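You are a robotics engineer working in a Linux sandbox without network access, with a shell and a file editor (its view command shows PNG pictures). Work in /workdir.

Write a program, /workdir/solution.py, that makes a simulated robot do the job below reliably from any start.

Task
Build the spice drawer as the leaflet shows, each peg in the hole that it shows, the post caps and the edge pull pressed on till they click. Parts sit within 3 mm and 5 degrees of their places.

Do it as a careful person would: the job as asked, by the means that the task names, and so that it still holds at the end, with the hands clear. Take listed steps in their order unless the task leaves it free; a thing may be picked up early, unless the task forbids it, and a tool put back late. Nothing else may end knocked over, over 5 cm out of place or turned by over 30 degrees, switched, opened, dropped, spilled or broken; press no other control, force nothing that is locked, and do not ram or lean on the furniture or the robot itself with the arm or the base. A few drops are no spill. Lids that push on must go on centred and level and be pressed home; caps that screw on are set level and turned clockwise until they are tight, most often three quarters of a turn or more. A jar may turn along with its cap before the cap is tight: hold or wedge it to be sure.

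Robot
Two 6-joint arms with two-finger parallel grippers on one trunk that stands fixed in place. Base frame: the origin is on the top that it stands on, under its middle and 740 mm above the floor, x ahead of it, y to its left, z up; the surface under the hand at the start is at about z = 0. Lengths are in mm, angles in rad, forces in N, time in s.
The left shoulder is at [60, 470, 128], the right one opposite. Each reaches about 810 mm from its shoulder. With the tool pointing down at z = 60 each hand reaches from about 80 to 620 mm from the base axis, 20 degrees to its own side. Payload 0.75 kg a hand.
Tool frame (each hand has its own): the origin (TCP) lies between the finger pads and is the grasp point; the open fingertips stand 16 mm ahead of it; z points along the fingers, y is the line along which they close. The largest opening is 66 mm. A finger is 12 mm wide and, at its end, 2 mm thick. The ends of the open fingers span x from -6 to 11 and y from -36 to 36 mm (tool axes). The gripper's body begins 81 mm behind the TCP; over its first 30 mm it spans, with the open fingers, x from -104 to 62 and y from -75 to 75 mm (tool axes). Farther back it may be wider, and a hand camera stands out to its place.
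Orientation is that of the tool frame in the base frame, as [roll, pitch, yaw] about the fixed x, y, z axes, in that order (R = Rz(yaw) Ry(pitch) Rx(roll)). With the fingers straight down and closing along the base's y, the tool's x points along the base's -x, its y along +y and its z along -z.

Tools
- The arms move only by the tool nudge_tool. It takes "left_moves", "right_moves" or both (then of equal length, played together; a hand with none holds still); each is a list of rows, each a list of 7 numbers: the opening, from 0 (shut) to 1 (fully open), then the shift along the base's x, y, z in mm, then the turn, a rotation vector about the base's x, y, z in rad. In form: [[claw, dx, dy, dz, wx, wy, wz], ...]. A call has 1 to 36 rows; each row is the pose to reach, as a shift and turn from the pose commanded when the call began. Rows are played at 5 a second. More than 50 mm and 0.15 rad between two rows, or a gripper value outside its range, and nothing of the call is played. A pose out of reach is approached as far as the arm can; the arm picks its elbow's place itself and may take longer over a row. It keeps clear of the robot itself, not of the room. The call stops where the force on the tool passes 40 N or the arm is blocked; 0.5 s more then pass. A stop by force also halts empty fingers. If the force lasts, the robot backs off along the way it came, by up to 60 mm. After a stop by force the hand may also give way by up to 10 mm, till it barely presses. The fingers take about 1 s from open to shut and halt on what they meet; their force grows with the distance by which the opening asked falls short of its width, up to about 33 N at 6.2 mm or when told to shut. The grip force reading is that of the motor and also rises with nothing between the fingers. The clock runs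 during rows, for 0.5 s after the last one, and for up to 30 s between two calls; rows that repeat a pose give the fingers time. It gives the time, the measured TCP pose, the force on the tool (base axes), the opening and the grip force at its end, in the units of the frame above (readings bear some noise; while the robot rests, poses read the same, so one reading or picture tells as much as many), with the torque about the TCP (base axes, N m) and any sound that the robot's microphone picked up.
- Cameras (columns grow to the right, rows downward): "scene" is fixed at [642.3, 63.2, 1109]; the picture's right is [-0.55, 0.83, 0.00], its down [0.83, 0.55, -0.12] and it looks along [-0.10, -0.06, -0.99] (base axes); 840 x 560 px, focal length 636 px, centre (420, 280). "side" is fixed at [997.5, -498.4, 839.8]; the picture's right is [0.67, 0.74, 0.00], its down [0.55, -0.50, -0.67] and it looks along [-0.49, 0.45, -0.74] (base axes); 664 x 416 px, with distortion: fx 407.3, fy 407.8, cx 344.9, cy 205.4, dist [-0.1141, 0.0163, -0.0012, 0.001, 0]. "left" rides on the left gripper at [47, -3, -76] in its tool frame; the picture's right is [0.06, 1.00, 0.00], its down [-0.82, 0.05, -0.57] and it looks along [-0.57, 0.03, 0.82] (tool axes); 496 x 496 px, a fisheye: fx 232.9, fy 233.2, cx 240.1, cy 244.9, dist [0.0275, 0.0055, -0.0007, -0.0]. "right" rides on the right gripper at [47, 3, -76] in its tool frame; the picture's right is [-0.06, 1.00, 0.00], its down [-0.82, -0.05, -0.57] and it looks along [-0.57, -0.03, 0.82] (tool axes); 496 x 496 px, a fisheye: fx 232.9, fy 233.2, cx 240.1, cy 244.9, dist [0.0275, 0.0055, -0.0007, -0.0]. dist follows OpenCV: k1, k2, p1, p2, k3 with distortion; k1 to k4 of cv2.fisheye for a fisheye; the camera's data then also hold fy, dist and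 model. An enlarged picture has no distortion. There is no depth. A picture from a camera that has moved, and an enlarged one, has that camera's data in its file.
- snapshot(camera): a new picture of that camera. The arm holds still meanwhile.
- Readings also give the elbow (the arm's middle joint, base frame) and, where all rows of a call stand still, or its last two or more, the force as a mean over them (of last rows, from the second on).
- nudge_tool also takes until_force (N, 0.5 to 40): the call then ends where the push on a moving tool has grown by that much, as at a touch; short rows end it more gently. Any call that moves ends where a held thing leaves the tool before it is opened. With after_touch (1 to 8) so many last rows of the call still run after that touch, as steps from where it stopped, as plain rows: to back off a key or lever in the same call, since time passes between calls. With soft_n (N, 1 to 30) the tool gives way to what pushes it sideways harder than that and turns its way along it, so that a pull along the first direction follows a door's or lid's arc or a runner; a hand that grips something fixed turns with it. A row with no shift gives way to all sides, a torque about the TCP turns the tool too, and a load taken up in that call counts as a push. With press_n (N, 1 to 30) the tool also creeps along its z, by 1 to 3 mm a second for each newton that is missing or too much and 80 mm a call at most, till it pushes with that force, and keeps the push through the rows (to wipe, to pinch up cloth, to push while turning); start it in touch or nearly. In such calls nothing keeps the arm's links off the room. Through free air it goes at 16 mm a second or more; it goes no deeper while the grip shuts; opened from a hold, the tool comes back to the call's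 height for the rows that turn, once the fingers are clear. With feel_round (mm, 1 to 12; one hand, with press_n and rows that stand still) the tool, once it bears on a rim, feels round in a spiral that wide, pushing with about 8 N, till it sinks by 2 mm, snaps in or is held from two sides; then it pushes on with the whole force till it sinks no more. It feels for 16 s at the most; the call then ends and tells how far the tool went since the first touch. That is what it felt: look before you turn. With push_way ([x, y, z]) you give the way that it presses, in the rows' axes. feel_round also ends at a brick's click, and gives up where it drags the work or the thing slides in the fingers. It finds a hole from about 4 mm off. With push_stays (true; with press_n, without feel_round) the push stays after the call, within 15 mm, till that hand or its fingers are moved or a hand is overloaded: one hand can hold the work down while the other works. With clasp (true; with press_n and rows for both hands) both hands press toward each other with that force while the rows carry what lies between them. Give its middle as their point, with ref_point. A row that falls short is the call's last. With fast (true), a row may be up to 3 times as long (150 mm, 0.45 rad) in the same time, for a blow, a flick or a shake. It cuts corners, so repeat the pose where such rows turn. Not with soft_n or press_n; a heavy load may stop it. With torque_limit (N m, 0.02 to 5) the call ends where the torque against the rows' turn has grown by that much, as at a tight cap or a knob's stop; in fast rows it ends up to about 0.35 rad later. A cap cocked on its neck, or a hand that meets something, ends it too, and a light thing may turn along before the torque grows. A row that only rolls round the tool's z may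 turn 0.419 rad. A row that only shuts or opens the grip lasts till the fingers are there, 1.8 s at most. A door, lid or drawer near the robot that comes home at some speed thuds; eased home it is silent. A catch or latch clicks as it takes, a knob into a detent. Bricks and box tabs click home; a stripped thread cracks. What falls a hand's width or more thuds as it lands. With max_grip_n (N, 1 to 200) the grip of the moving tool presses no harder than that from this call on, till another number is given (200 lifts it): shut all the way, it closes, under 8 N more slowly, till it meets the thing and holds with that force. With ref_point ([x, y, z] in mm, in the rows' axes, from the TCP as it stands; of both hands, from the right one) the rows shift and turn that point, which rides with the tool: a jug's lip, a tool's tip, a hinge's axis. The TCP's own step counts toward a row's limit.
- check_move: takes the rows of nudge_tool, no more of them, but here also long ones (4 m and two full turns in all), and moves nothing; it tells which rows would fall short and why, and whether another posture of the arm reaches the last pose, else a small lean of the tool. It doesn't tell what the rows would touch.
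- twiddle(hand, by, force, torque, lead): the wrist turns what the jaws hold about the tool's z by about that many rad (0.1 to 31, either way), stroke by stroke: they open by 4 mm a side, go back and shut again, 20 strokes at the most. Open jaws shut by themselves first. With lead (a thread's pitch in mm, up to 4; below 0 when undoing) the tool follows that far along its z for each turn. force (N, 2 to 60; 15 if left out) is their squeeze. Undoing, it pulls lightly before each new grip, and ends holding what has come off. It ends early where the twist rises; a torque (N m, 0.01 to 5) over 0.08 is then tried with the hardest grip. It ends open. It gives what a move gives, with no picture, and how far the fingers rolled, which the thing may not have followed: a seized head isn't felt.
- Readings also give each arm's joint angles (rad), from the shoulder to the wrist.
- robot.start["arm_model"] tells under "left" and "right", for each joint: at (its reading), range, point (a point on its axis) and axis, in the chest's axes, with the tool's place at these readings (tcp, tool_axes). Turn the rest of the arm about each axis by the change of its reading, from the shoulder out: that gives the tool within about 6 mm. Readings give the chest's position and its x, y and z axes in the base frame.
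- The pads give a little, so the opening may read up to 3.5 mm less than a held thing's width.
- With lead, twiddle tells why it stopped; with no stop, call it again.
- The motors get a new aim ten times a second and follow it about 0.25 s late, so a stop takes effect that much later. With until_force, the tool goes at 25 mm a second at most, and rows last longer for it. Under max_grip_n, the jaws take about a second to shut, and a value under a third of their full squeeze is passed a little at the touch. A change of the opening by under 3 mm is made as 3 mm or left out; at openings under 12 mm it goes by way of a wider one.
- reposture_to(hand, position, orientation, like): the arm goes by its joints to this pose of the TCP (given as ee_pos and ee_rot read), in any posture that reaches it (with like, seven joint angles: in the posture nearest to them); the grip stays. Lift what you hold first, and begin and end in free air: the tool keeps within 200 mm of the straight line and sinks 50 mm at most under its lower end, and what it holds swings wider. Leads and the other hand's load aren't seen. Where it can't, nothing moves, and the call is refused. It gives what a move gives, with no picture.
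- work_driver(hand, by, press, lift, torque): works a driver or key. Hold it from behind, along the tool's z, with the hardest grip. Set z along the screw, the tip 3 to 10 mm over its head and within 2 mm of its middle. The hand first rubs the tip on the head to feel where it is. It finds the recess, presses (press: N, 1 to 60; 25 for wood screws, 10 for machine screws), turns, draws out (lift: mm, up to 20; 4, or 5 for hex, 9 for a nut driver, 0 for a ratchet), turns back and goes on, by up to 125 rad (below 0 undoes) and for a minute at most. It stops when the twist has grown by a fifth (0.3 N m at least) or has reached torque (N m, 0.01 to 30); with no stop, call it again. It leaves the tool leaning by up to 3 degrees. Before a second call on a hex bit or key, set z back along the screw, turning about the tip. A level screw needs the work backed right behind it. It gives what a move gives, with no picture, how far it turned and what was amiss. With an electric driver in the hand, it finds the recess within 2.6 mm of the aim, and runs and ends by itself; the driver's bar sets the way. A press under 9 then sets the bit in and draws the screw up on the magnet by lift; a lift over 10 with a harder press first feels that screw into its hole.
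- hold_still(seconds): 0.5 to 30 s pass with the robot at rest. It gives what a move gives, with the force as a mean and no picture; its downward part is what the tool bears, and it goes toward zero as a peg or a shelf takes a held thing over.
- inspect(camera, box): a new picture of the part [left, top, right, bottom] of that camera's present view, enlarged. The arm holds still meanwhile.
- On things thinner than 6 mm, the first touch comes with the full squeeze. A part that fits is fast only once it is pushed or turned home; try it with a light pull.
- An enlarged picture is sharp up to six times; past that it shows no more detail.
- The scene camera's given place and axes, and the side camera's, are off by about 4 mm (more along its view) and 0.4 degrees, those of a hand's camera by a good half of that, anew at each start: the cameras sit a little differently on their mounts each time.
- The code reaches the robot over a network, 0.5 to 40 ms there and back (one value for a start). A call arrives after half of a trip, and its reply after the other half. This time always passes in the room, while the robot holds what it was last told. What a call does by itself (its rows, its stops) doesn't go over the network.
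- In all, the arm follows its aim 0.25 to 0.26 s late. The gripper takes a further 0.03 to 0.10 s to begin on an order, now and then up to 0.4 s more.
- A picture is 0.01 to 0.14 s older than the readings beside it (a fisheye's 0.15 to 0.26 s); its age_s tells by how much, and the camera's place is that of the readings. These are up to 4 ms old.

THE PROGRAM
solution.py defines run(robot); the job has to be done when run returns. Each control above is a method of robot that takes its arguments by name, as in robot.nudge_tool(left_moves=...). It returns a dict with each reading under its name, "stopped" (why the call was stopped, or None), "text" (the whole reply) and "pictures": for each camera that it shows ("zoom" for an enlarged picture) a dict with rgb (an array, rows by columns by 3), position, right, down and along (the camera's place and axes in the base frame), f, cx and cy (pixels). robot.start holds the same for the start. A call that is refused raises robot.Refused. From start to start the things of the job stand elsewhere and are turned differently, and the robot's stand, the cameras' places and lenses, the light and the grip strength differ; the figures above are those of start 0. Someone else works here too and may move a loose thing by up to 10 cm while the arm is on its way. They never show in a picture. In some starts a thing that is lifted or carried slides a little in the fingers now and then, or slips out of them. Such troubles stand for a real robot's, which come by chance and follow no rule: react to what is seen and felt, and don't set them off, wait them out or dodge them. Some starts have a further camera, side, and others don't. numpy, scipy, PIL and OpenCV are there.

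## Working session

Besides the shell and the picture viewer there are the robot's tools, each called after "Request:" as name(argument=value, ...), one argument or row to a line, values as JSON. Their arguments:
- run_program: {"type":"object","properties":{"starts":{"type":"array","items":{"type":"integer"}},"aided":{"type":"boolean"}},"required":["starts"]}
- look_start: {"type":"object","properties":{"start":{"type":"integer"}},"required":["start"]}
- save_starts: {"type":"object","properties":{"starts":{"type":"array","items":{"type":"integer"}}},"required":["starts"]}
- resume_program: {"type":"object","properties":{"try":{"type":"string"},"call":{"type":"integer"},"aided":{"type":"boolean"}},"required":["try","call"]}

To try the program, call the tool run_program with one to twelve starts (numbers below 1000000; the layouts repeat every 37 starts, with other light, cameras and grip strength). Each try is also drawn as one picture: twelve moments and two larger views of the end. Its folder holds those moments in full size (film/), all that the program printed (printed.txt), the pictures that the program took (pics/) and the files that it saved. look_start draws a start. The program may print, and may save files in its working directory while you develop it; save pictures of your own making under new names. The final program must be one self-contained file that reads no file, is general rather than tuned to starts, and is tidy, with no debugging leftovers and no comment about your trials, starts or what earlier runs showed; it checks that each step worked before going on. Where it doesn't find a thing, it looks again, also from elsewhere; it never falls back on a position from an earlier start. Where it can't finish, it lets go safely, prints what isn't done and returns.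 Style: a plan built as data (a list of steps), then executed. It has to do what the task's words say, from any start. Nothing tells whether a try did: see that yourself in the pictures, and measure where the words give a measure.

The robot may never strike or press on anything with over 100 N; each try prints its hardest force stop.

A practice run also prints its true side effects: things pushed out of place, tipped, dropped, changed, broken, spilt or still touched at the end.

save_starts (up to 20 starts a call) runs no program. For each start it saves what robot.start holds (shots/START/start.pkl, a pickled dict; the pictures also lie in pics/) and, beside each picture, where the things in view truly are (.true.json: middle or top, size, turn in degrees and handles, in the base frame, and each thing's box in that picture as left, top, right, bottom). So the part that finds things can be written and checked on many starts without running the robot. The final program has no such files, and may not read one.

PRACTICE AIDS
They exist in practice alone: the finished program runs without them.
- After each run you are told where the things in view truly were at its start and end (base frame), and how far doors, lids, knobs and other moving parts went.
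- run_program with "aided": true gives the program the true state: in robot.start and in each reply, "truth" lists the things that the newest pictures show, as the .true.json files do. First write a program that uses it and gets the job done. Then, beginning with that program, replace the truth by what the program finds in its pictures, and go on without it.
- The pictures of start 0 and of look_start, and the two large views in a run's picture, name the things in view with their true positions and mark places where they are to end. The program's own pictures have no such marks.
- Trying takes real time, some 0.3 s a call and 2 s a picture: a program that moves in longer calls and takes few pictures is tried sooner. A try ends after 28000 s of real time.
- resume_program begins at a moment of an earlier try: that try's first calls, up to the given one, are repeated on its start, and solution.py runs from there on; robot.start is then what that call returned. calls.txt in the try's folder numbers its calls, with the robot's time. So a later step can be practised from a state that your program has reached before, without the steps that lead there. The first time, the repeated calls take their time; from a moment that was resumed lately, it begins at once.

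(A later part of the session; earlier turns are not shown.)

```bash
cd /workdir && wc -l src/*.py && cat src/geo.py src/cam.py src/shapes.py
```

```text
   237 src/arm.py
    97 src/cam.py
   174 src/carry.py
   224 src/cell.py
    75 src/devhooks.py
   125 src/find.py
   215 src/fit.py
   161 src/geo.py
   114 src/kinds.py
   117 src/main.py
   152 src/plan.py
   210 src/shapes.py
   225 src/survey.py
   409 src/work.py
  2535 total
import itertools
from dataclasses import dataclass

import cv2
import numpy as np
from scipy.spatial.transform import Rotation

# ---------------------------------------------------------------- poses (4 x 4 matrices; most helpers also take stacks)

UP = np.array([0.0, 0.0, 1.0])
DEG = np.pi / 180
SAME = np.eye(4)


def norm(v):
    return np.linalg.norm(v, axis=-1)


def unit(v):
    return np.asarray(v, float) / max(norm(v), 1e-9)


def ramp(value, low, high):
    return np.clip((value - low) / (high - low), 0, 1)


def turn(vector):
    return cv2.Rodrigues(np.asarray(vector, float))[0]


def turn_vector(R):
    return Rotation.from_matrix(R).as_rotvec()


def pose(p=(0, 0, 0), R=np.eye(3)):
    T = np.zeros(np.broadcast_shapes(np.shape(p)[:-1], np.shape(R)[:-2]) + (4, 4))
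    T[..., :3, :3], T[..., :3, 3], T[..., 3, 3] = R, p, 1
    return T


def about(axis, angle):
    i, j = (axis + 1) % 3, (axis + 2) % 3
    T = np.tile(SAME, np.shape(angle) + (1, 1))
    T[..., i, i] = T[..., j, j] = np.cos(angle)
    T[..., j, i], T[..., i, j] = np.sin(angle), -np.sin(angle)
    return T


def rot_x(angle):
    return about(0, angle)


def rot_y(angle):
    return about(1, angle)


def rot_z(angle):
    return about(2, angle)


def at(x, y, z=0.0, degrees=0.0):
    return pose((x, y, z)) @ rot_z(degrees * DEG)


def inv(T):
    R = np.swapaxes(T[..., :3, :3], -1, -2)
    return pose(-(R @ T[..., :3, 3:])[..., 0], R)


def squared_up(T):
    u, _, vt = np.linalg.svd(T[:3, :3])
    return pose(T[:3, 3], u @ vt)


def apply(T, points):
    return np.asarray(points, float) @ T[:3, :3].T + T[:3, 3]


def shifted(T, d):
    return pose(T[..., :3, 3] + d, T[..., :3, :3])


def turned_about(T, point, vector):
    return pose(point) @ pose(R=turn(vector)) @ pose(-np.asarray(point)) @ T


def small_pose(d):
    return pose(d[:3], turn(d[3:]))


def as_vector(T):
    return np.r_[T[:3, 3], turn_vector(T[:3, :3])]


def yaw_of(T):
    return np.arctan2(T[1, 0], T[0, 0])


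def gap(A, B):
    """Distance and angle between two poses."""
    return norm(A[:3, 3] - B[:3, 3]), norm(turn_vector(A[:3, :3].T @ B[:3, :3]))


def blend(A, B, s):
    w = turn_vector(B[:3, :3] @ A[:3, :3].T)
    return pose(A[:3, 3] + s * (B[:3, 3] - A[:3, 3]), turn(s * w) @ A[:3, :3])


def tool_pose(point, heading, pitch):
    """The tool at a point, leaning from straight down by pitch so that it points along heading."""
    return pose(point) @ rot_z(heading) @ rot_y(np.pi - np.asarray(pitch))


# ---------------------------------------------------------------- arm kinematics

SIDE = {"left": 1, "right": -1}
SHOULDER = {hand: np.array([60.0, 470.0 * side, 128.0]) for hand, side in SIDE.items()}
UPPER_ARM, FOREARM, HAND_LENGTH, ELBOW_SET = np.hypot(300, 59.55), 300.0, 199.7, np.arctan2(59.55, 300)
JOINT_LOW = np.array([-3.0, -1.75, 0.25, -3.0, 0.05, -3.0])
JOINT_HIGH = np.array([3.0, 1.2, 3.05, 3.0, 2.15, 3.0])


def arm_frames(hand, q):
    """The frames of the six joints; the last is that of the tool."""
    waist = pose(SHOULDER[hand]) @ rot_z(q[..., 0])
    upper = waist @ rot_y(q[..., 1] + ELBOW_SET)
    elbow = upper @ at(0, 0, UPPER_ARM) @ rot_y(q[..., 2] - ELBOW_SET)
    fore = elbow @ at(0, 0, FOREARM) @ rot_z(q[..., 3])
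    wrist = fore @ rot_y(q[..., 4])
    return waist, upper, elbow, fore, wrist, wrist @ at(0, 0, HAND_LENGTH) @ rot_z(q[..., 5])


def forward(hand, q):
    return arm_frames(hand, q)[-1]


def joints(hand, T):
    """Joint angles for a tool pose, with the wrist bent downward; a pose too far away gives the straight arm."""
    d = T[..., :3, 3] - HAND_LENGTH * T[..., :3, 2] - SHOULDER[hand]
    waist = np.arctan2(d[..., 1], d[..., 0])
    bend = np.arccos(np.clip((norm(d) ** 2 - UPPER_ARM ** 2 - FOREARM ** 2) / (2 * UPPER_ARM * FOREARM), -1, 1))
    upper = np.arctan2(norm(d[..., :2]), d[..., 2]) - np.arctan2(FOREARM * np.sin(bend), UPPER_ARM + FOREARM * np.cos(bend))
    W = rot_y(-upper - bend) @ rot_z(-waist) @ T
    return np.stack([waist, upper - ELBOW_SET, bend + ELBOW_SET, np.arctan2(W[..., 1, 2], W[..., 0, 2]),
                     np.arccos(np.clip(W[..., 2, 2], -1, 1)), np.arctan2(W[..., 2, 1], -W[..., 2, 0])], -1)


def awkwardness(q):
    """Grows as a posture nears the straight arm, the straight wrist or a joint's stop; infinite where it is of no use."""
    room = np.stack([q[..., 2] - 0.6, 2.95 - q[..., 2], 1.15 - q[..., 1], q[..., 1] + 1.5, q[..., 4] - 0.3, 2.07 - q[..., 4],
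                     (2.4 - np.abs(q[..., 3])) / 3, 2.9 - np.abs(q[..., 5]), 1.9 - np.abs(q[..., 0])], -1)
    cost = (ramp(room, np.array([0.5, 0.3, 0.2, 0.3, 0.5, 0.2, 0.5, 0.3, 0.3]), 0) ** 2 * [4, 2, 1, 1, 2, 1, 2, 1, 1]).sum(-1)
    return np.where(room.min(-1) > 0, cost, np.inf)


def jacobian(hand, q):
    """Shift and turn of the tool, in base axes, for each joint."""
    frames = arm_frames(hand, q)
    tip = frames[-1][:3, 3]
    axes = [F[:3, k] for F, k in zip(frames, (2, 1, 1, 2, 1, 2))]
    return np.array([np.r_[np.cross(a, tip - F[:3, 3]), a] for a, F in zip(axes, frames)]).T


# ---------------------------------------------------------------- pictures

class View:
    """One picture with its lens; T is the pose given for its camera (x right, y down, z ahead)."""

    def __init__(self, picture):
        self.rgb = np.ascontiguousarray(picture["rgb"][..., :3])
        self.f, self.cx, self.cy = picture["f"], picture["cx"], picture["cy"]
        self.fy = picture.get("fy", self.f)
        self.fisheye = picture.get("model") == "fisheye"
        self.dist = np.asarray(picture["dist"], float) if "dist" in picture else None
        self.T = squared_up(pose(picture["position"], np.array([picture[k] for k in ("right", "down", "along")], float).T))
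        self.height, self.width = self.rgb.shape[:2]
        self.cache = {}

    def project(self, X):
        """Pixel indices of points given in the camera's frame."""
        X = np.asarray(X, float)
        if self.fisheye:
            r = np.maximum(np.hypot(X[..., 0], X[..., 1]), 1e-9)
            a = np.arctan2(r, X[..., 2])
            k = self.dist
            s = a * (1 + a ** 2 * (k[0] + a ** 2 * (k[1] + a ** 2 * (k[2] + a ** 2 * k[3])))) / r
            x, y = X[..., 0] * s, X[..., 1] * s
        else:
            z = np.maximum(X[..., 2], 1e-3)
            x, y = X[..., 0] / z, X[..., 1] / z
            if self.dist is not None:
                k1, k2, p1, p2, k3 = self.dist
                r2 = np.minimum(x * x + y * y, 2.0)
                s = 1 + r2 * (k1 + r2 * (k2 + r2 * k3))
                x, y = x * s + 2 * p1 * x * y + p2 * (r2 + 2 * x * x), y * s + p1 * (r2 + 2 * y * y) + 2 * p2 * x * y
        return np.stack([self.f * x + self.cx - 0.5, self.fy * y + self.cy - 0.5], -1)

    def rays(self, uv):
        """Directions, in the camera's frame, of pixel indices."""
        uv = np.asarray(uv, float)
        x, y = (uv[..., 0] + 0.5 - self.cx) / self.f, (uv[..., 1] + 0.5 - self.cy) / self.fy
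        if not self.fisheye:
            return np.stack([x, y, np.ones_like(x)], -1)
        r = np.maximum(np.hypot(x, y), 1e-9)
        a, k = r.copy(), self.dist
        for _ in range(6):
            a = r / (1 + a ** 2 * (k[0] + a ** 2 * (k[1] + a ** 2 * (k[2] + a ** 2 * k[3]))))
        return np.stack([x / r * np.sin(a), y / r * np.sin(a), np.cos(a)], -1)

    def inside(self, uv, margin=0):
        ok = ((uv[..., 0] >= margin) & (uv[..., 0] <= self.width - 1 - margin)
              & (uv[..., 1] >= margin) & (uv[..., 1] <= self.height - 1 - margin))
        if self.fisheye:
            ok &= np.hypot(uv[..., 0] - self.cx, uv[..., 1] - self.cy) < 1.04 * self.f - margin
        return ok

    def smooth(self, sigma):
        """The picture blurred, on a scale on which steps in dark and in light parts weigh alike."""
        if sigma not in self.cache:
            self.cache[sigma] = cv2.GaussianBlur(np.log(self.rgb.astype(np.float32) + 25), (0, 0), sigma)
        return self.cache[sigma]

    @property
    def tint(self):
        """Red and blue against green, and lightness, all as logarithms."""
        if "tint" not in self.cache:
            light = np.log(cv2.GaussianBlur(self.rgb, (0, 0), 0.8).astype(np.float32) + 4)
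            self.cache["tint"] = np.stack([light[..., 0] - light[..., 1], light[..., 2] - light[..., 1], light[..., 1]], -1)
        return self.cache["tint"]

    def on_level(self, camera, uv, z):
        """The point at height z that a pixel shows."""
        ray = camera[:3, :3] @ self.rays(uv)
        return camera[:3, 3] + ray * (z - camera[2, 3]) / min(ray[2], -1e-6)

    def box_round(self, camera, points, most=6.0):
        """The box to enlarge so as to see the points."""
        uv = self.project(apply(inv(camera), points))
        size = np.array([self.width, self.height], float)
        half = size / 2 * np.clip(1.15 * (np.ptp(uv, axis=0) / size).max(), 1 / most, 1)
        middle = np.clip((uv.min(0) + uv.max(0)) / 2, half, size - half)
        return np.r_[middle - half, middle + half]


def sample(image, uv):
    """Values of an image at pixel indices of any shape."""
    flat = np.asarray(uv, np.float32).reshape(-1, 2)
    count = len(flat)
    flat = np.vstack([flat, np.zeros((-count % 512 or (512 if count == 0 else 0), 2), np.float32)]).reshape(-1, 512, 2)
    out = cv2.remap(image, flat, None, cv2.INTER_LINEAR, borderMode=cv2.BORDER_REPLICATE)
    return out.reshape((-1,) + image.shape[2:])[:count].reshape(np.shape(uv)[:-1] + image.shape[2:])


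def plan_view(view, camera, frame, xs, ys, z=0.0):
    """The plane at height z of a frame as a map: rows follow xs, columns follow ys."""
    grid = np.stack(np.broadcast_arrays(xs[:, None], ys[None, :], z), -1)
    uv = view.project(apply(inv(camera) @ frame, grid))
    return sample(view.rgb, uv), view.inside(uv)


# ---------------------------------------------------------------- shapes

def box(x0, x1, y0, y1, z0, z1):
    return [[min(x0, x1), min(y0, y1), min(z0, z1)], [max(x0, x1), max(y0, y1), max(z0, z1)]]


def square(half, z0, z1, x=0.0, y=0.0):
    return box(x - half, x + half, y - half, y + half, z0, z1)


def corners_of(b):
    return np.array([(x, y, z) for x in np.array(b)[:, 0] for y in np.array(b)[:, 1] for z in np.array(b)[:, 2]])


def around(point, size):
    return np.asarray(point) + corners_of(square(size, -size, size))


class Blocks:
    """Boxes in space, for clearance: their poses (in a stack of n, or stacks of such) and half sizes."""

    def __init__(self, T, half):
        self.T, self.half = T, half

    @classmethod
    def of(cls, boxes, margin=0.0):
        boxes = np.array(boxes, float).reshape(-1, 2, 3)
        return cls(pose(boxes.mean(1)), (boxes[:, 1] - boxes[:, 0]) / 2 + margin)

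    @classmethod
    def joined(cls, parts):
        return cls(np.concatenate([p.T for p in parts], -3), np.concatenate([p.half for p in parts]))

    def at(self, T, margin=0.0):
        return Blocks(T[..., None, :, :] @ self.T, self.half + margin)

    def clearance(self, fixed, most=10.0):
        """For each stack, the least distance to the fixed blocks (a lower bound, counted up to most)."""
        stacks = self.T.reshape((-1, len(self.half), 4, 4))
        least, back, radius = np.full(len(stacks), most), inv(fixed.T), norm(self.half)
        for first in range(0, len(stacks), 200):
            T = stacks[first:first + 200]
            centres = (T[..., :, 3].reshape(-1, 4) @ back[:, :3].reshape(-1, 4).T).reshape(len(T), len(radius), -1, 3)
            k, i, j = np.nonzero(norm(np.maximum(np.abs(centres) - fixed.half, 0)) < radius[:, None] + most)
            R, t, a, b = back[j, :3, :3] @ T[k, i, :3, :3], centres[k, i, j], fixed.half[j], self.half[i]
            A, one, two = np.abs(R), [1, 2, 0], [2, 0, 1]
            faces = np.maximum((np.abs(t) - a - (A * b[:, None]).sum(2)).max(1),
                               (np.abs((R * t[..., None]).sum(1)) - b - (A * a[..., None]).sum(1)).max(1))
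            edges = (np.abs(t[:, two, None] * R[:, one] - t[:, one, None] * R[:, two]) - a[:, one, None] * A[:, two]
                     - a[:, two, None] * A[:, one] - b[:, None, one] * A[..., two] - b[:, None, two] * A[..., one] - 1e-3)
            np.minimum.at(least, first + k, np.maximum(faces, (edges / np.sqrt(1 + 1e-9 - R ** 2)).max((1, 2))))
        return least.reshape(self.T.shape[:-3])


@dataclass
class Edges:
    """Points on edges: their directions and spacing, and how far from the sharp corner a rounded edge shows."""
    points: np.ndarray
    directions: np.ndarray
    spacing: np.ndarray
    inset: np.ndarray


class Shape:
    """A solid of boxes, each with its edges rounded by a radius, and of upright rods (radius, z0, z1),
    with round (x, y, z, r) and square (x, y, z, half) holes. Edges below floor are left out."""

    def __init__(self, boxes=(), rods=(), round_holes=(), square_holes=(), rounding=0.0, spacing=1.0, floor=-np.inf):
        self.boxes, self.rods = np.array(boxes, float).reshape(-1, 2, 3), list(rods)
        self.spacing, self.floor = spacing, floor
        lines = list(self._box_edges(np.broadcast_to(rounding, len(self.boxes))))
        for x, y, z, r in list(round_holes) + [(0, 0, z, r) for r, z0, z1 in rods for z in (z0, z1)]:
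            a = np.arange(0, 2 * np.pi, min(spacing / r, 0.4))
            lines.append((np.c_[x + r * np.cos(a), y + r * np.sin(a), z + 0 * a], np.c_[np.cos(a), np.sin(a), 0 * a], UP, 0.0))
        for (x, y, z, h), R in itertools.product(square_holes, rot_z(np.arange(4) * np.pi / 2)[:, :3, :3]):
            t = np.linspace(-0.8 * h, 0.8 * h, max(5, int(2 * h / spacing)))
            lines.append((np.c_[t, h + 0 * t, 0 * t] @ R.T + [x, y, z], -R[:, 1], UP, 0.0))
        rows = np.vstack([np.hstack([np.broadcast_to(column, line[0].shape) for column in line]) for line in lines])
        rows = rows[rows[:, 2] > floor].reshape(-1, 4, 3)
        self.points, self.faces, self.rounding = rows[:, 0], rows[:, 1:3], rows[:, 3]
        self.directions = np.cross(rows[:, 1], rows[:, 2])
        solids = np.array(list(self.boxes) + [square(r, z0, z1) for r, z0, z1 in rods])
        self.blocks, self.bounds = Blocks.of(solids), np.array([solids.min((0, 1)), solids.max((0, 1))])
        ring = np.exp(1j * np.arange(12) * np.pi / 6)
        self.hulls = [corners_of(b) for b in self.boxes]
        self.hulls += [np.array([(r * p.real, r * p.imag, z) for p in ring for z in (z0, z1)]) for r, z0, z1 in rods]
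        self.corners, self.middle = np.vstack(self.hulls), self.bounds.mean(0)
        self.weight = 7e-6 * np.prod(2 * self.blocks.half, 1).sum()

    def contains(self, P):
        inside = ((P[:, None] > self.boxes[:, 0]) & (P[:, None] < self.boxes[:, 1])).all(2).any(1)
        for r, z0, z1 in self.rods:
            inside |= (np.hypot(P[:, 0], P[:, 1]) < r) & (P[:, 2] > z0) & (P[:, 2] < z1)
        return inside

    def _box_edges(self, roundings):
        """For each edge of each box: its points that stand out, the normals of its two faces, and its radius."""
        E = np.eye(3)
        for (corners, radius), k, a, b in itertools.product(zip(self.boxes, roundings), range(3), (0, 1), (0, 1)):
            i, j = (k + 1) % 3, (k + 2) % 3
            count = max(1, int((corners[1, k] - corners[0, k]) / self.spacing))
            t = corners[0, k] + (np.arange(count) + 0.5) / count * (corners[1, k] - corners[0, k])
            P = t[:, None] * E[k] + corners[a, i] * E[i] + corners[b, j] * E[j]
            filled = sum(self.contains(P + 0.02 * (s * E[i] + u * E[j])).astype(int) for s in (-1, 1) for u in (-1, 1))
            yield P[filled == 1], (2 * a - 1) * E[i], (2 * b - 1) * E[j], radius

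    def edges(self, eye):
        """The edges, and the rods' outlines, as seen from eye."""
        facing = np.einsum("nkj,nj->nk", self.faces, eye - self.points)
        mix = np.where((facing > 0).all(1, keepdims=True), 1.0, np.abs(facing[:, ::-1]) + 1e-9)
        inset = self.rounding * np.einsum("nk,nkj->nj", mix / norm(mix)[:, None] - 1, self.faces)
        P, D = [self.points], [self.directions]
        for r, z0, z1 in self.rods:
            z = np.arange(max(z0, self.floor) + 0.5, z1, self.spacing)
            spread = np.arccos(min(1.0, r / max(np.hypot(eye[0], eye[1]), 1e-6)))
            for a in np.arctan2(eye[1], eye[0]) + np.array([-spread, spread]):
                P.append(np.c_[r * np.cos(a) + 0 * z, r * np.sin(a) + 0 * z, z])
                D.append(np.tile(UP, (len(z), 1)))
        P, D = np.vstack(P), np.vstack(D)
        return Edges(P, D, np.full(len(P), self.spacing), np.vstack([inset, np.zeros((len(P) - len(inset), 3))]))

    def hides(self, eye, P):
        """Which points the shape hides from eye."""
        d = P - eye
        d[np.abs(d) < 1e-9] = 1e-9
        hidden = np.zeros(len(P), bool)

        def crosses(boxes, d):
            a, b = (boxes[None, :, 0] + 0.03 - eye) / d[:, None], (boxes[None, :, 1] - 0.03 - eye) / d[:, None]
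            return (np.maximum(np.minimum(a, b).max(2), 0) < np.minimum(np.maximum(a, b).min(2), 1)).any(1)

        near = crosses(self.bounds[None], d)
        d = d[near]
        if len(d):
            hit = crosses(self.boxes, d) if len(self.boxes) else np.zeros(len(d), bool)
            for r, z0, z1 in self.rods:
                a, b = (d[:, :2] ** 2).sum(1), d[:, :2] @ eye[:2]
                root = np.sqrt(np.maximum(b * b - a * (eye[:2] @ eye[:2] - (r - 0.05) ** 2), 0))
                s, u = (z0 + 0.03 - eye[2]) / d[:, 2], (z1 - 0.03 - eye[2]) / d[:, 2]
                hit |= np.maximum((-b - root) / a, np.maximum(np.minimum(s, u), 0)) < np.minimum((-b + root) / a, np.minimum(np.maximum(s, u), 1))
            hidden[near] = hit
        return hidden


class Group:
    """Shapes that move as one, each at its pose in the group's frame."""

    def __init__(self, members):
        self.members = [(shape, T, inv(T)) for shape, T in members]
        self.hulls = [apply(T, hull) for shape, T in members for hull in shape.hulls]
        self.corners = np.vstack(self.hulls)
        self.middle = (self.corners.min(0) + self.corners.max(0)) / 2

    def edges(self, eye):
        parts = [(T, shape.edges(apply(back, eye))) for shape, T, back in self.members]
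        columns = zip(*[(apply(T, e.points), e.directions @ T[:3, :3].T, e.spacing, e.inset @ T[:3, :3].T) for T, e in parts])
        return Edges(*map(np.concatenate, columns))

    def hides(self, eye, P):
        return np.any([shape.hides(apply(back, eye), apply(back, P)) for shape, _, back in self.members], 0)


class Lines:
    """Straight edges that hide nothing."""

    def __init__(self, segments):
        self.points = np.vstack([np.linspace(a, b, int(norm(np.subtract(b, a)) / 0.5)) for a, b in segments])
        self.directions = np.vstack([np.tile(unit(np.subtract(b, a)), (int(norm(np.subtract(b, a)) / 0.5), 1)) for a, b in segments])

    def edges(self, eye):
        return Edges(self.points, self.directions, np.full(len(self.points), 0.5), 0 * self.points)

    def hides(self, eye, P):
        return np.zeros(len(P), bool)


def panel(length, height, ribs=()):
    return Shape([box(-length / 2, length / 2, -3, 3, 0, height)] + rib_pairs(ribs, 3))


def rib_pairs(places, face):
    return [box(x + d - 2, x + d + 2, face, face + 5, 0.5, RIB_HEIGHT) for x in places for d in (-5.5, 5.5)]


RIB_HEIGHT, POST_HEIGHT, NOTCH_HEIGHT = 52.0, 80.0, 67.5
BOARD_TOP, TRAY_TOP, RACK_TOP = 22.0, 19.0, 9.0
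SOCKETS = [(x, y) for x in (-108, 108) for y in (-128, 128)]
HOLES = [(x, y) for x in (-66, -22, 22, 66) for y in (30, 64, 98)]
TRAY_ROW = (-81, -27, 27, 81)
RACK_SLOTS = [(-150, 8.7)] + [(x, 3.6) for x in (-100, -50, 0, 50, 100)]

BOTTOM = Shape([box(-120, 120, -140, 140, -14.8, 0)], round_holes=[(x, y, 0, 4.75) for x, y in HOLES],
               square_holes=[(x, y, 0, 6.3) for x, y in SOCKETS])
TRAY = Shape([box(-135, 135, -110, 110, -14, 0)], round_holes=[(-30, y, 0, 4.75) for y in TRAY_ROW],
             square_holes=[(-100, y, 0, 6.3) for y in TRAY_ROW])
RACK = Shape([box(-175, 125, -110, 110, -9, 0)] + [box(x + s * half, x + s * (half + 8), y - 19.6, y + 19.6, 0, 19.6)
                                                    for x, half in RACK_SLOTS for y in (-75, 75) for s in (-1, 1)])
LEAFLET = Shape([box(-3, 0, -210, 210, 0, 300)], spacing=2.0)
PEG = Shape(rods=[(8.9, 0, 53.3), (7.35, 53.3, 55), (4.45, -11.2, 0)], spacing=0.5)
POST = Shape([box(-5, 11, -11, 5, 0, 80), box(-11, -5, -11, -3.5, 0, 80), box(-11, -3.5, 3.5, 11, 0, 80), box(3.5, 11, 5, 11, 0, 80),
              square(5.7, -13.7, 0)], spacing=0.5)
CAP = Shape([square(14.25, 0.03, 4), square(14.25, -8.1, -0.03)], rounding=(1.0, 0.4), spacing=0.5)
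PULL = Shape([box(x0, x1, -40, 40, z0, z1) for x0, x1, z0, z1 in [(-11.2, 11.17, 0.03, 2.6), (11.23, 29.4, 0.03, 2.6), (-11.2, -8.5, -9.8, -0.03),
                                                                  (8.5, 11.2, -9.8, -0.03), (27, 29.4, -6, -0.03)]], rounding=0.5, spacing=0.5)
FRONT = Shape([box(-116.5, 116.5, -8, 8, 0, NOTCH_HEIGHT), box(-116.5, -41, -8, 8, NOTCH_HEIGHT, 70), box(41, 116.5, -8, 8, NOTCH_HEIGHT, 70),
               box(-122.5, 122.5, -3, 3, 0, 65)] + rib_pairs([0], 8))
BACK, RIBBED, PLAIN = panel(245, 70, [0]), panel(205, 70, [-35, 35]), panel(205, 70)
LONG, SHORT = panel(204, 54, [-37.5, 32.5]), panel(121, 54)
```

```bash
cd /workdir && cat src/fit.py src/kinds.py
```

```text
# ---------------------------------------------------------------- fitting shapes to pictures

class Body:
    """A shape at a pose. sigma, if given, frees the pose in a fit: its spread along and about the axes of pivot."""

    def __init__(self, shape, T, sigma=None, used=True, pivot=SAME, riding=False):
        self.shape, self.T, self.used, self.pivot, self.riding = shape, squared_up(T), used, squared_up(pivot), riding
        self.sigma = None if sigma is None else np.r_[sigma[:3], np.array(sigma[3:]) * DEG]
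        self.score, self.count, self.spread = 0.0, 0, None

    def moved(self, d):
        return squared_up(self.T @ self.pivot @ small_pose(d) @ inv(self.pivot))

    def offset(self, start):
        return as_vector(inv(start @ self.pivot) @ self.T @ self.pivot)


class Sight:
    """Pictures from one camera pose and the bodies in them. A riding body's pose is in the camera's frame."""

    def __init__(self, views, camera, bodies):
        self.views, self.camera, self.bodies = views, camera, bodies

    def in_camera(self, body):
        return body.T if body.riding else inv(self.camera.T) @ body.T

    def outline(self, body, view, spacing=4.0):
        """The body's edge points that this view should show, and their directions, in the body's frame."""
        C = self.in_camera(body)
        edges = body.shape.edges(inv(C)[:3, 3])
        X, D = apply(C, edges.points), edges.directions
        uv = view.project(X)
        along = np.linalg.norm(view.project(X + 0.5 * D @ C[:3, :3].T) - uv, axis=1) * 2
        keep = view.inside(uv, 4) & (X[:, 2] > 10) & (along * np.linalg.norm(X, axis=1) > 0.15 * view.f)
        keep &= (np.arange(len(X)) * 0.618034) % 1 < along * edges.spacing / spacing
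        P, D, X = (edges.points + edges.inset)[keep], D[keep], X[keep]
        seen = np.ones(len(P), bool)
        for other in self.bodies:
            B = inv(self.in_camera(other))
            if seen.any():
                seen[seen] = ~other.shape.hides(B[:3, 3], apply(B, X[seen]))
        return P[seen], D[seen]

    def normals(self, body, view, P, D):
        C = self.in_camera(body)
        X = apply(C, P)
        uv = view.project(X)
        t = view.project(X + 0.2 * D @ C[:3, :3].T) - uv
        t /= np.maximum(np.linalg.norm(t, axis=1, keepdims=True), 1e-9)
        return X, uv, np.c_[-t[:, 1], t[:, 0]]

    @staticmethod
    def steps(view, uv, n, reach):
        """For each point the three clearest steps in colour across its edge: offsets in pixels and strengths."""
        s = np.arange(-reach - 2, reach + 2.1, 0.5 if reach < 5 else 1.0)
        t = np.c_[n[:, 1], -n[:, 0]]
        spots = uv[:, None, None] + s[None, :, None, None] * n[:, None, None] + np.array([-2, 0, 2])[None, None, :, None] * t[:, None, None]
        profile = sample(view.smooth(0.9), spots).mean(2)
        k = int(round(1 / (s[1] - s[0])))
        g = np.linalg.norm(profile[:, 2 * k:] - profile[:, :-2 * k], axis=2)
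        a, b, c = g[:, :-2], g[:, 1:-1], g[:, 2:]
        peak = np.where((b > a) & (b >= c), b, 0)
        place = s[k + 1:-k - 1] + (s[1] - s[0]) * 0.5 * (a - c) / np.minimum(a - 2 * b + c, -1e-9) * (peak > 0)
        best = np.argsort(-peak, 1)[:, :3]
        return np.take_along_axis(place, best, 1), np.take_along_axis(peak, best, 1)

    def refine(self, reaches=(10, 6, 3, 2), starts=None):
        """Moves the free poses till the edges lie on the steps in the pictures; gives the share that does."""
        free = [b for b in [self.camera] + self.bodies if b.sigma is not None]
        starts = starts or [b.T.copy() for b in free]
        slot = {id(b): slice(6 * i, 6 * i + 6) for i, b in enumerate(free)}
        used = [b for b in self.bodies if b.used]
        prior = np.concatenate([1 / b.sigma ** 2 for b in free]) if free else np.zeros(0)
        H = np.diag(prior)
        for reach in reaches:
            matches = []
            for body in used:
                for view in self.views:
                    P, D = self.outline(body, view)
                    if len(P):
                        _, uv, n = self.normals(body, view, P, D)
                        matches.append((body, view, P, uv, n) + self.steps(view, uv, n, reach))
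            for width in (0.6 * reach, 0.45 * reach, 0.35 * reach) if free else ():
                H = np.diag(prior)
                g = -prior * np.concatenate([b.offset(s) for b, s in zip(free, starts)])
                for body, view, P, uv, n, place, strength in matches:
                    C = self.in_camera(body)
                    X = apply(C, P)
                    now = view.project(X)
                    miss = place - ((now - uv) * n).sum(1)[:, None]
                    like = np.clip((strength - FAINT) / (CLEAR - FAINT), 0, 1) * (1 + np.minimum(strength, 0.3)) / (1 + (miss / width) ** 2) ** 2
                    pick = like.argmax(1)[:, None]
                    w, r = np.take_along_axis(like, pick, 1)[:, 0], np.take_along_axis(miss, pick, 1)[:, 0]
                    G = np.stack([((view.project(X + 0.05 * e) - now) * n).sum(1) / 0.05 for e in np.eye(3)], 1)
                    w /= (PIXEL_NOISE ** 2 + (SHAPE_NOISE * norm(G)) ** 2) * (3 + len(P) / INDEPENDENT_EDGES)
                    J = np.zeros((len(P), len(prior)))
                    if id(body) in slot:
                        A = G @ (C @ body.pivot)[:3, :3]
                        J[:, slot[id(body)]] = np.c_[A, np.cross(apply(inv(body.pivot), P), A)]
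                    if id(self.camera) in slot and not body.riding:
                        J[:, slot[id(self.camera)]] = -np.c_[G, np.cross(X, G)]
                    H += (J.T * w) @ J
                    g += (J.T * w) @ r
                step = np.linalg.solve(H, g)
                for b in free:
                    b.T = b.moved(step[slot[id(b)]])
        covariance = np.linalg.inv(H) if free else None
        for b in free:
            b.spread = covariance[slot[id(b)], slot[id(b)]]
        return self.rate()

    def rate(self):
        """Gives each body the share of its edge points that lie on a step, and returns that share over all."""
        good = total = 0
        for body in [b for b in self.bodies if b.used]:
            hits = np.zeros(0)
            for view in self.views:
                P, D = self.outline(body, view)
                if len(P):
                    place, strength = self.steps(view, *self.normals(body, view, P, D)[1:], 3)
                    hits = np.r_[hits, (np.clip((strength - FAINT) / (CLEAR - FAINT), 0, 1) * np.exp(-(place / 1.5) ** 2)).max(1)]
            body.score, body.count = (hits.mean() if len(hits) else 0.0), len(hits)
            good, total = good + hits.sum(), total + len(hits)
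        return good / max(total, 1)

    def search(self, mover, offsets, view, bodies, slack=2, keep=3, apart=1.0):
        """The few poses of mover, out of many offsets from its pose, at which the bodies' edges lie best on the picture's."""
        X, bins = [], []
        for body in bodies:
            P, D = self.outline(body, view, 6.0)
            x, _, n = self.normals(body, view, P, D)
            X.append(x)
            bins.append(np.round(np.arctan2(n[:, 1], n[:, 0]) / (np.pi / 8)).astype(int) % 8)
        X, bins = np.vstack(X), np.concatenate(bins)
        if len(X) < 8:
            return []
        some = np.linspace(0, len(X) - 1, min(len(X), 260)).astype(int)
        X, bins, maps = X[some], bins[some], edge_maps(view, slack)
        R, t = Rotation.from_rotvec(offsets[:, 3:]).as_matrix(), offsets[:, :3]
        F = mover.pivot if mover is self.camera else self.in_camera(mover) @ mover.pivot
        Y = apply(inv(F), X)
        score = np.zeros(len(offsets))
        for i in range(0, len(offsets), 1500):
            r, d = R[i:i + 1500], t[i:i + 1500, None]
            Z = (Y - d) @ r if mover is self.camera else Y @ r.transpose(0, 2, 1) + d
            uv = np.round(view.project(apply(F, Z))).astype(int)
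            value = maps[bins, np.clip(uv[..., 1], 0, view.height - 1), np.clip(uv[..., 0], 0, view.width - 1)]
            score[i:i + 1500] = np.where(view.inside(uv), value, 0.15).mean(1)
        scale = np.maximum(np.abs(offsets).max(0), 1e-9)
        score *= 1 - 0.08 * ((offsets / scale) ** 2).max(1)
        found, centre = [], view.project(X[::10])
        for i in np.argsort(-score)[:300]:
            Z = (Y[::10] - t[i]) @ R[i] if mover is self.camera else Y[::10] @ R[i].T + t[i]
            flow = view.project(apply(F, Z)) - centre
            if all(np.abs(flow - other).max() > apart * (3 * slack + 2) for _, other in found):
                found.append((mover.moved(offsets[i]), flow))
                if len(found) == keep:
                    break
        return [T for T, _ in found]

    def best_of(self, mover, poses, reaches=(8, 4, 2)):
        """Refines from each of the poses for mover and keeps the likeliest outcome; gives its share of edges on steps."""
        free = [b for b in [self.camera] + self.bodies if b.sigma is not None]
        starts, best = [b.T.copy() for b in free], None
        for T in poses or [mover.T]:
            for b, s in zip(free, starts):
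                b.T = s.copy()
            mover.T = T.copy()
            merit = self.refine(reaches, starts) - 0.02 * sum(np.log1p((b.offset(s) / b.sigma) ** 2).sum() for b, s in zip(free, starts))
            if best is None or merit > best[0]:
                best = merit, [(b.T, b.spread) for b in free]
        for b, (T, spread) in zip(free, best[1]):
            b.T, b.spread = T, spread
        return self.rate()

    def only(self, mover, bodies, poses):
        """As best_of, but freeing the mover alone and going by these bodies alone; its own pose is tried too."""
        everything = [self.camera] + self.bodies
        before = [(b.sigma, b.used) for b in everything]
        for b in everything:
            b.sigma, b.used = b.sigma if b is mover else None, b in bodies
        share = self.best_of(mover, poses + [mover.T], (6, 3, 2))
        for b, state in zip(everything, before):
            b.sigma, b.used = state
        return share


FAINT, CLEAR, PIXEL_NOISE, SHAPE_NOISE, INDEPENDENT_EDGES = 0.02, 0.07, 0.5, 0.12, 10


def edge_maps(view, slack):
    """For eight directions, how clear an edge facing that way is within slack pixels of each pixel."""
    key = ("edges", slack)
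    if key not in view.cache:
        image = view.smooth(1.1)
        gx, gy = cv2.Sobel(image, cv2.CV_32F, 1, 0, ksize=1), cv2.Sobel(image, cv2.CV_32F, 0, 1, ksize=1)
        xx, xy, yy = (gx * gx).sum(2), (gx * gy).sum(2), (gy * gy).sum(2)
        disc = cv2.getStructuringElement(cv2.MORPH_ELLIPSE, (2 * slack + 1, 2 * slack + 1))
        maps = []
        for a in np.arange(8) * np.pi / 8:
            c, s = np.float32(np.cos(a)), np.float32(np.sin(a))
            across = np.sqrt(np.maximum(c * c * xx + 2 * c * s * xy + s * s * yy, 0))
            along = np.sqrt(np.maximum(s * s * xx - 2 * c * s * xy + c * c * yy, 0))
            clear = np.clip((across - 2 * along - FAINT) / (1.5 * CLEAR), 0, 1)
            maps.append(cv2.GaussianBlur(cv2.dilate(clear, disc), (0, 0), 0.4 * slack + 0.3))
        view.cache[key] = np.array(maps)
    return view.cache[key]


def offset_grid(*axes):
    """All offsets on a grid; each axis is 0 or (reach, step), in mm for the first three and degrees for the rest."""
    ticks = [np.zeros(1) if a == 0 else np.arange(-np.ceil(a[0] / a[1]), np.ceil(a[0] / a[1]) + 0.5) * a[1] for a in axes]
    return np.stack(np.meshgrid(*ticks), -1).reshape(-1, 6) * [1, 1, 1, DEG, DEG, DEG]


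# ---------------------------------------------------------------- the hand and the ways to hold each kind of part

FINGER_SLICES = (0, 5, 11, 19, 32, 55, 97)
HAND_BODY = [box(-20, 33, -75, 75, -112, -81), box(36, 64, -18, 18, -100, -74), box(-104, -60, -25, 25, -145, -85),
             box(-30, 35, -40, 40, -225, -112)]
LINKS = [Shape(boxes, spacing=1e3) for boxes in ([square(22, 0, 300), box(-30, 80, -52, 52, 270, 330)],
                                                 [box(-25, 25, -50, 50, -25, 55), box(-20, 20, -27, 27, 55, 200)], [box(-25, 25, -40, 40, -110, 22)])]
HAND_CAMERA = np.array([47.0, 0.0, -76.0])
PAD = np.array([(x, 0, z) for x in (-5, -2.5, 0, 2.5, 5) for z in np.arange(-5, 16, 2.5)])
PAD_MIDDLE = at(0, 0, 6)
OPEN_FINGERS = Lines([line for s in (-1, 1) for line in [((8, s * 36.6, 15), (14.7, s * 46.2, -14)), ((-4.4, s * 34.3, 14), (-11.8, s * 34.3, -30)),
                                                         ((-3, s * 34.1, 16), (5, s * 32.5, 16))]])


def finger_boxes(opening, closing=None):
    """The two tapering fingers in the tool's frame; with closing, all the room that they sweep as they shut to that width."""
    inner = (opening if closing is None else closing) / 2
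    return [box(-6 - 0.145 * far, 6 + 0.3 * far, s * inner, s * (opening / 2 + min(2.5 + 0.33 * far, 26)), 16 - far, 16 - near)
            for s in (-1, 1) for near, far in zip(FINGER_SLICES, FINGER_SLICES[1:])]


def hand_blocks(opening, closing=None, margin=4.0):
    return Blocks.joined([Blocks.of(finger_boxes(opening, closing)), Blocks.of(HAND_BODY, margin)])


def link_poses(hand, q):
    _, upper, elbow, fore, _, _ = arm_frames(hand, q)
    return upper @ rot_y(-ELBOW_SET), elbow, fore


def link_blocks(hand, q):
    return Blocks.joined([shape.blocks.at(T) for shape, T in zip(LINKS, link_poses(hand, q))])


@dataclass
class Faces:
    """Two opposite faces to grip: the middle plane (x and z of frame), its outline, and where on it the pads may lie."""
    frame: np.ndarray
    width: float
    outline: tuple
    xs: tuple
    zs: tuple
    least_cover: float = 0.55
    cost: float = 0.0


class Kind:
    """A kind of thing: its shape and colour, the turns that leave it the same, its grips, the noses that go in first,
    and the ways it can rest on a top."""

    def __init__(self, name, shape, colour=None, faces=(), turns=1, lever=40.0, noses=((0, 0, -15),), rests=(SAME,), margin=0.0):
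        self.name, self.shape, self.colour, self.faces, self.lever, self.margin = name, shape, colour, faces, lever, margin
        self.rests = [shifted(R, -UP * apply(R, shape.corners)[:, 2].min()) for R in rests]
        self.long = np.ptp(shape.corners, axis=0).max() > 100
        self.turns, self.noses = rot_z(np.arange(turns) * 2 * np.pi / turns), np.array(noses, float)
        self._grips = None

    def blindness(self):
        """A cost for each grip with which the hand's camera can't see past the fingers to any of the noses."""
        back = inv(self.grips[0])
        rays = self.noses @ back[:, :3, :3].transpose(0, 2, 1) + back[:, None, :3, 3] - HAND_CAMERA
        angle = np.arctan2(-rays[..., 0], rays[..., 2]) / DEG
        return 2 * (ramp(angle, 15, 27) + ramp(angle, -12, -24)).min(1)

    @property
    def grips(self):
        """Tool poses in the part's frame, with the width of each grip and a cost for its weakness."""
        if self._grips is None:
            self._grips = [np.concatenate(column) for column in zip(*map(self._grips_on, self.faces))]
        return self._grips

    def _grips_on(self, faces):
        x, z, angle, roll = (a.ravel() for a in np.meshgrid(faces.xs, faces.zs, np.arange(-180, 180, 7.5) * DEG, (0, np.pi)))
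        G = pose(np.c_[x, 0 * x, z]) @ rot_y(angle) @ rot_z(roll) @ inv(PAD_MIDDLE)
        P = G[:, None, :3, 3] + PAD @ G[:, :3, :3].transpose(0, 2, 1)
        x0, x1, z0, z1 = faces.outline
        cover = ((P[..., 0] > x0) & (P[..., 0] < x1) & (P[..., 2] > z0) & (P[..., 2] < z1)).mean(1)
        G, cover = faces.frame @ G[cover >= faces.least_cover], cover[cover >= faces.least_cover]
        hand = hand_blocks(faces.width + 20, faces.width + 1.6)
        hand.half = hand.half + [2, 0, 0]
        free = hand.at(G).clearance(self.shape.blocks, 1.0) > 0
        off_centre = norm((G @ PAD_MIDDLE)[:, :3, 3] - self.shape.middle)
        return G[free], np.full(free.sum(), faces.width), (faces.cost + 2 * (1 - cover) ** 2 + (off_centre / self.lever) ** 2)[free]


def panel_kind(name, shape, colour, turns=1, thickness=6.0, more=()):
    length, height = shape.boxes[0, 1, [0, 2]]
    xs = np.arange(-12 * ((length - 14) // 12), length - 13, 12)
    return Kind(name, shape, colour, [Faces(SAME, thickness, (-length, length, 0, height), xs, (height - 20, height - 13, height - 7, 12)), *more],
                turns, lever=60.0, noses=[(-length, 0, 0), (length, 0, 0)], rests=(SAME, LYING, inv(LYING)))


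QUARTER, LYING, UPSIDE_DOWN = rot_z(np.pi / 2), rot_x(np.pi / 2), rot_x(np.pi)
PEG_KIND = Kind("peg", PEG, "green", [Faces(SAME, 18, (-9, 9, 0, 55), [0], range(10, 51, 8), 0.7),
                                      Faces(SAME, 18, (-9, 9, 0, 55), (-5, 5), (26, 42), 0.55, 1.5)], turns=24, rests=(SAME, LYING))
POST_KIND = Kind("post", POST, "grey", [Faces(F, 22, (-11, 11, 0, 80), *where) for F in (SAME, QUARTER)
                                        for where in [([0], range(12, 73, 10), 0.8), ((-4, 4), (42, 62), 0.6, 1.5)]],
                 lever=50.0, rests=LYING @ rot_z(np.arange(4) * np.pi / 2))
CAP_KIND = Kind("cap", CAP, "black", [Faces(SAME, 28.5, (-14, 14, -8, 4), np.arange(-16, 17, 2), (2, 4, 6), 0.25)], turns=4, lever=25.0,
                noses=[(0, 0, -25)], rests=(SAME, UPSIDE_DOWN, LYING))
PULL_KIND = Kind("edge pull", PULL, "brass", [Faces(at(9.1, 0) @ QUARTER, 40.6, (-40, 40, -6, 2.6), range(-32, 33, 8), (0, 2, 4), 0.25)],
                 noses=[(0, -40, -15), (0, 40, -15)], rests=(SAME, UPSIDE_DOWN))
FRONT_KIND = panel_kind("oak front panel", FRONT, "oak", thickness=16.0,
                        more=[Faces(at(0, 10.5) @ QUARTER, 15, (-2.5, 2.5, 0, RIB_HEIGHT), (8.5, 9.5), (27, 35, 43), 0.1)])
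BACK_KIND = panel_kind("back panel", BACK, "grey")
RIBBED_KIND = panel_kind("ribbed side panel", RIBBED, "grey")
PLAIN_KIND = panel_kind("plain side panel", PLAIN, "grey", turns=2)
LONG_KIND = panel_kind("long divider", LONG, "yellow")
SHORT_KIND = panel_kind("short divider", SHORT, "yellow", turns=2)
RIBBED_KINDS = (FRONT_KIND, BACK_KIND, RIBBED_KIND, LONG_KIND)
BOTTOM_KIND, TRAY_KIND, RACK_KIND = Kind("drawer bottom", BOTTOM), Kind("tray", TRAY), Kind("rack", RACK)
LEAFLET_KIND = Kind("leaflet", LEAFLET, "grey", margin=8.0)
```

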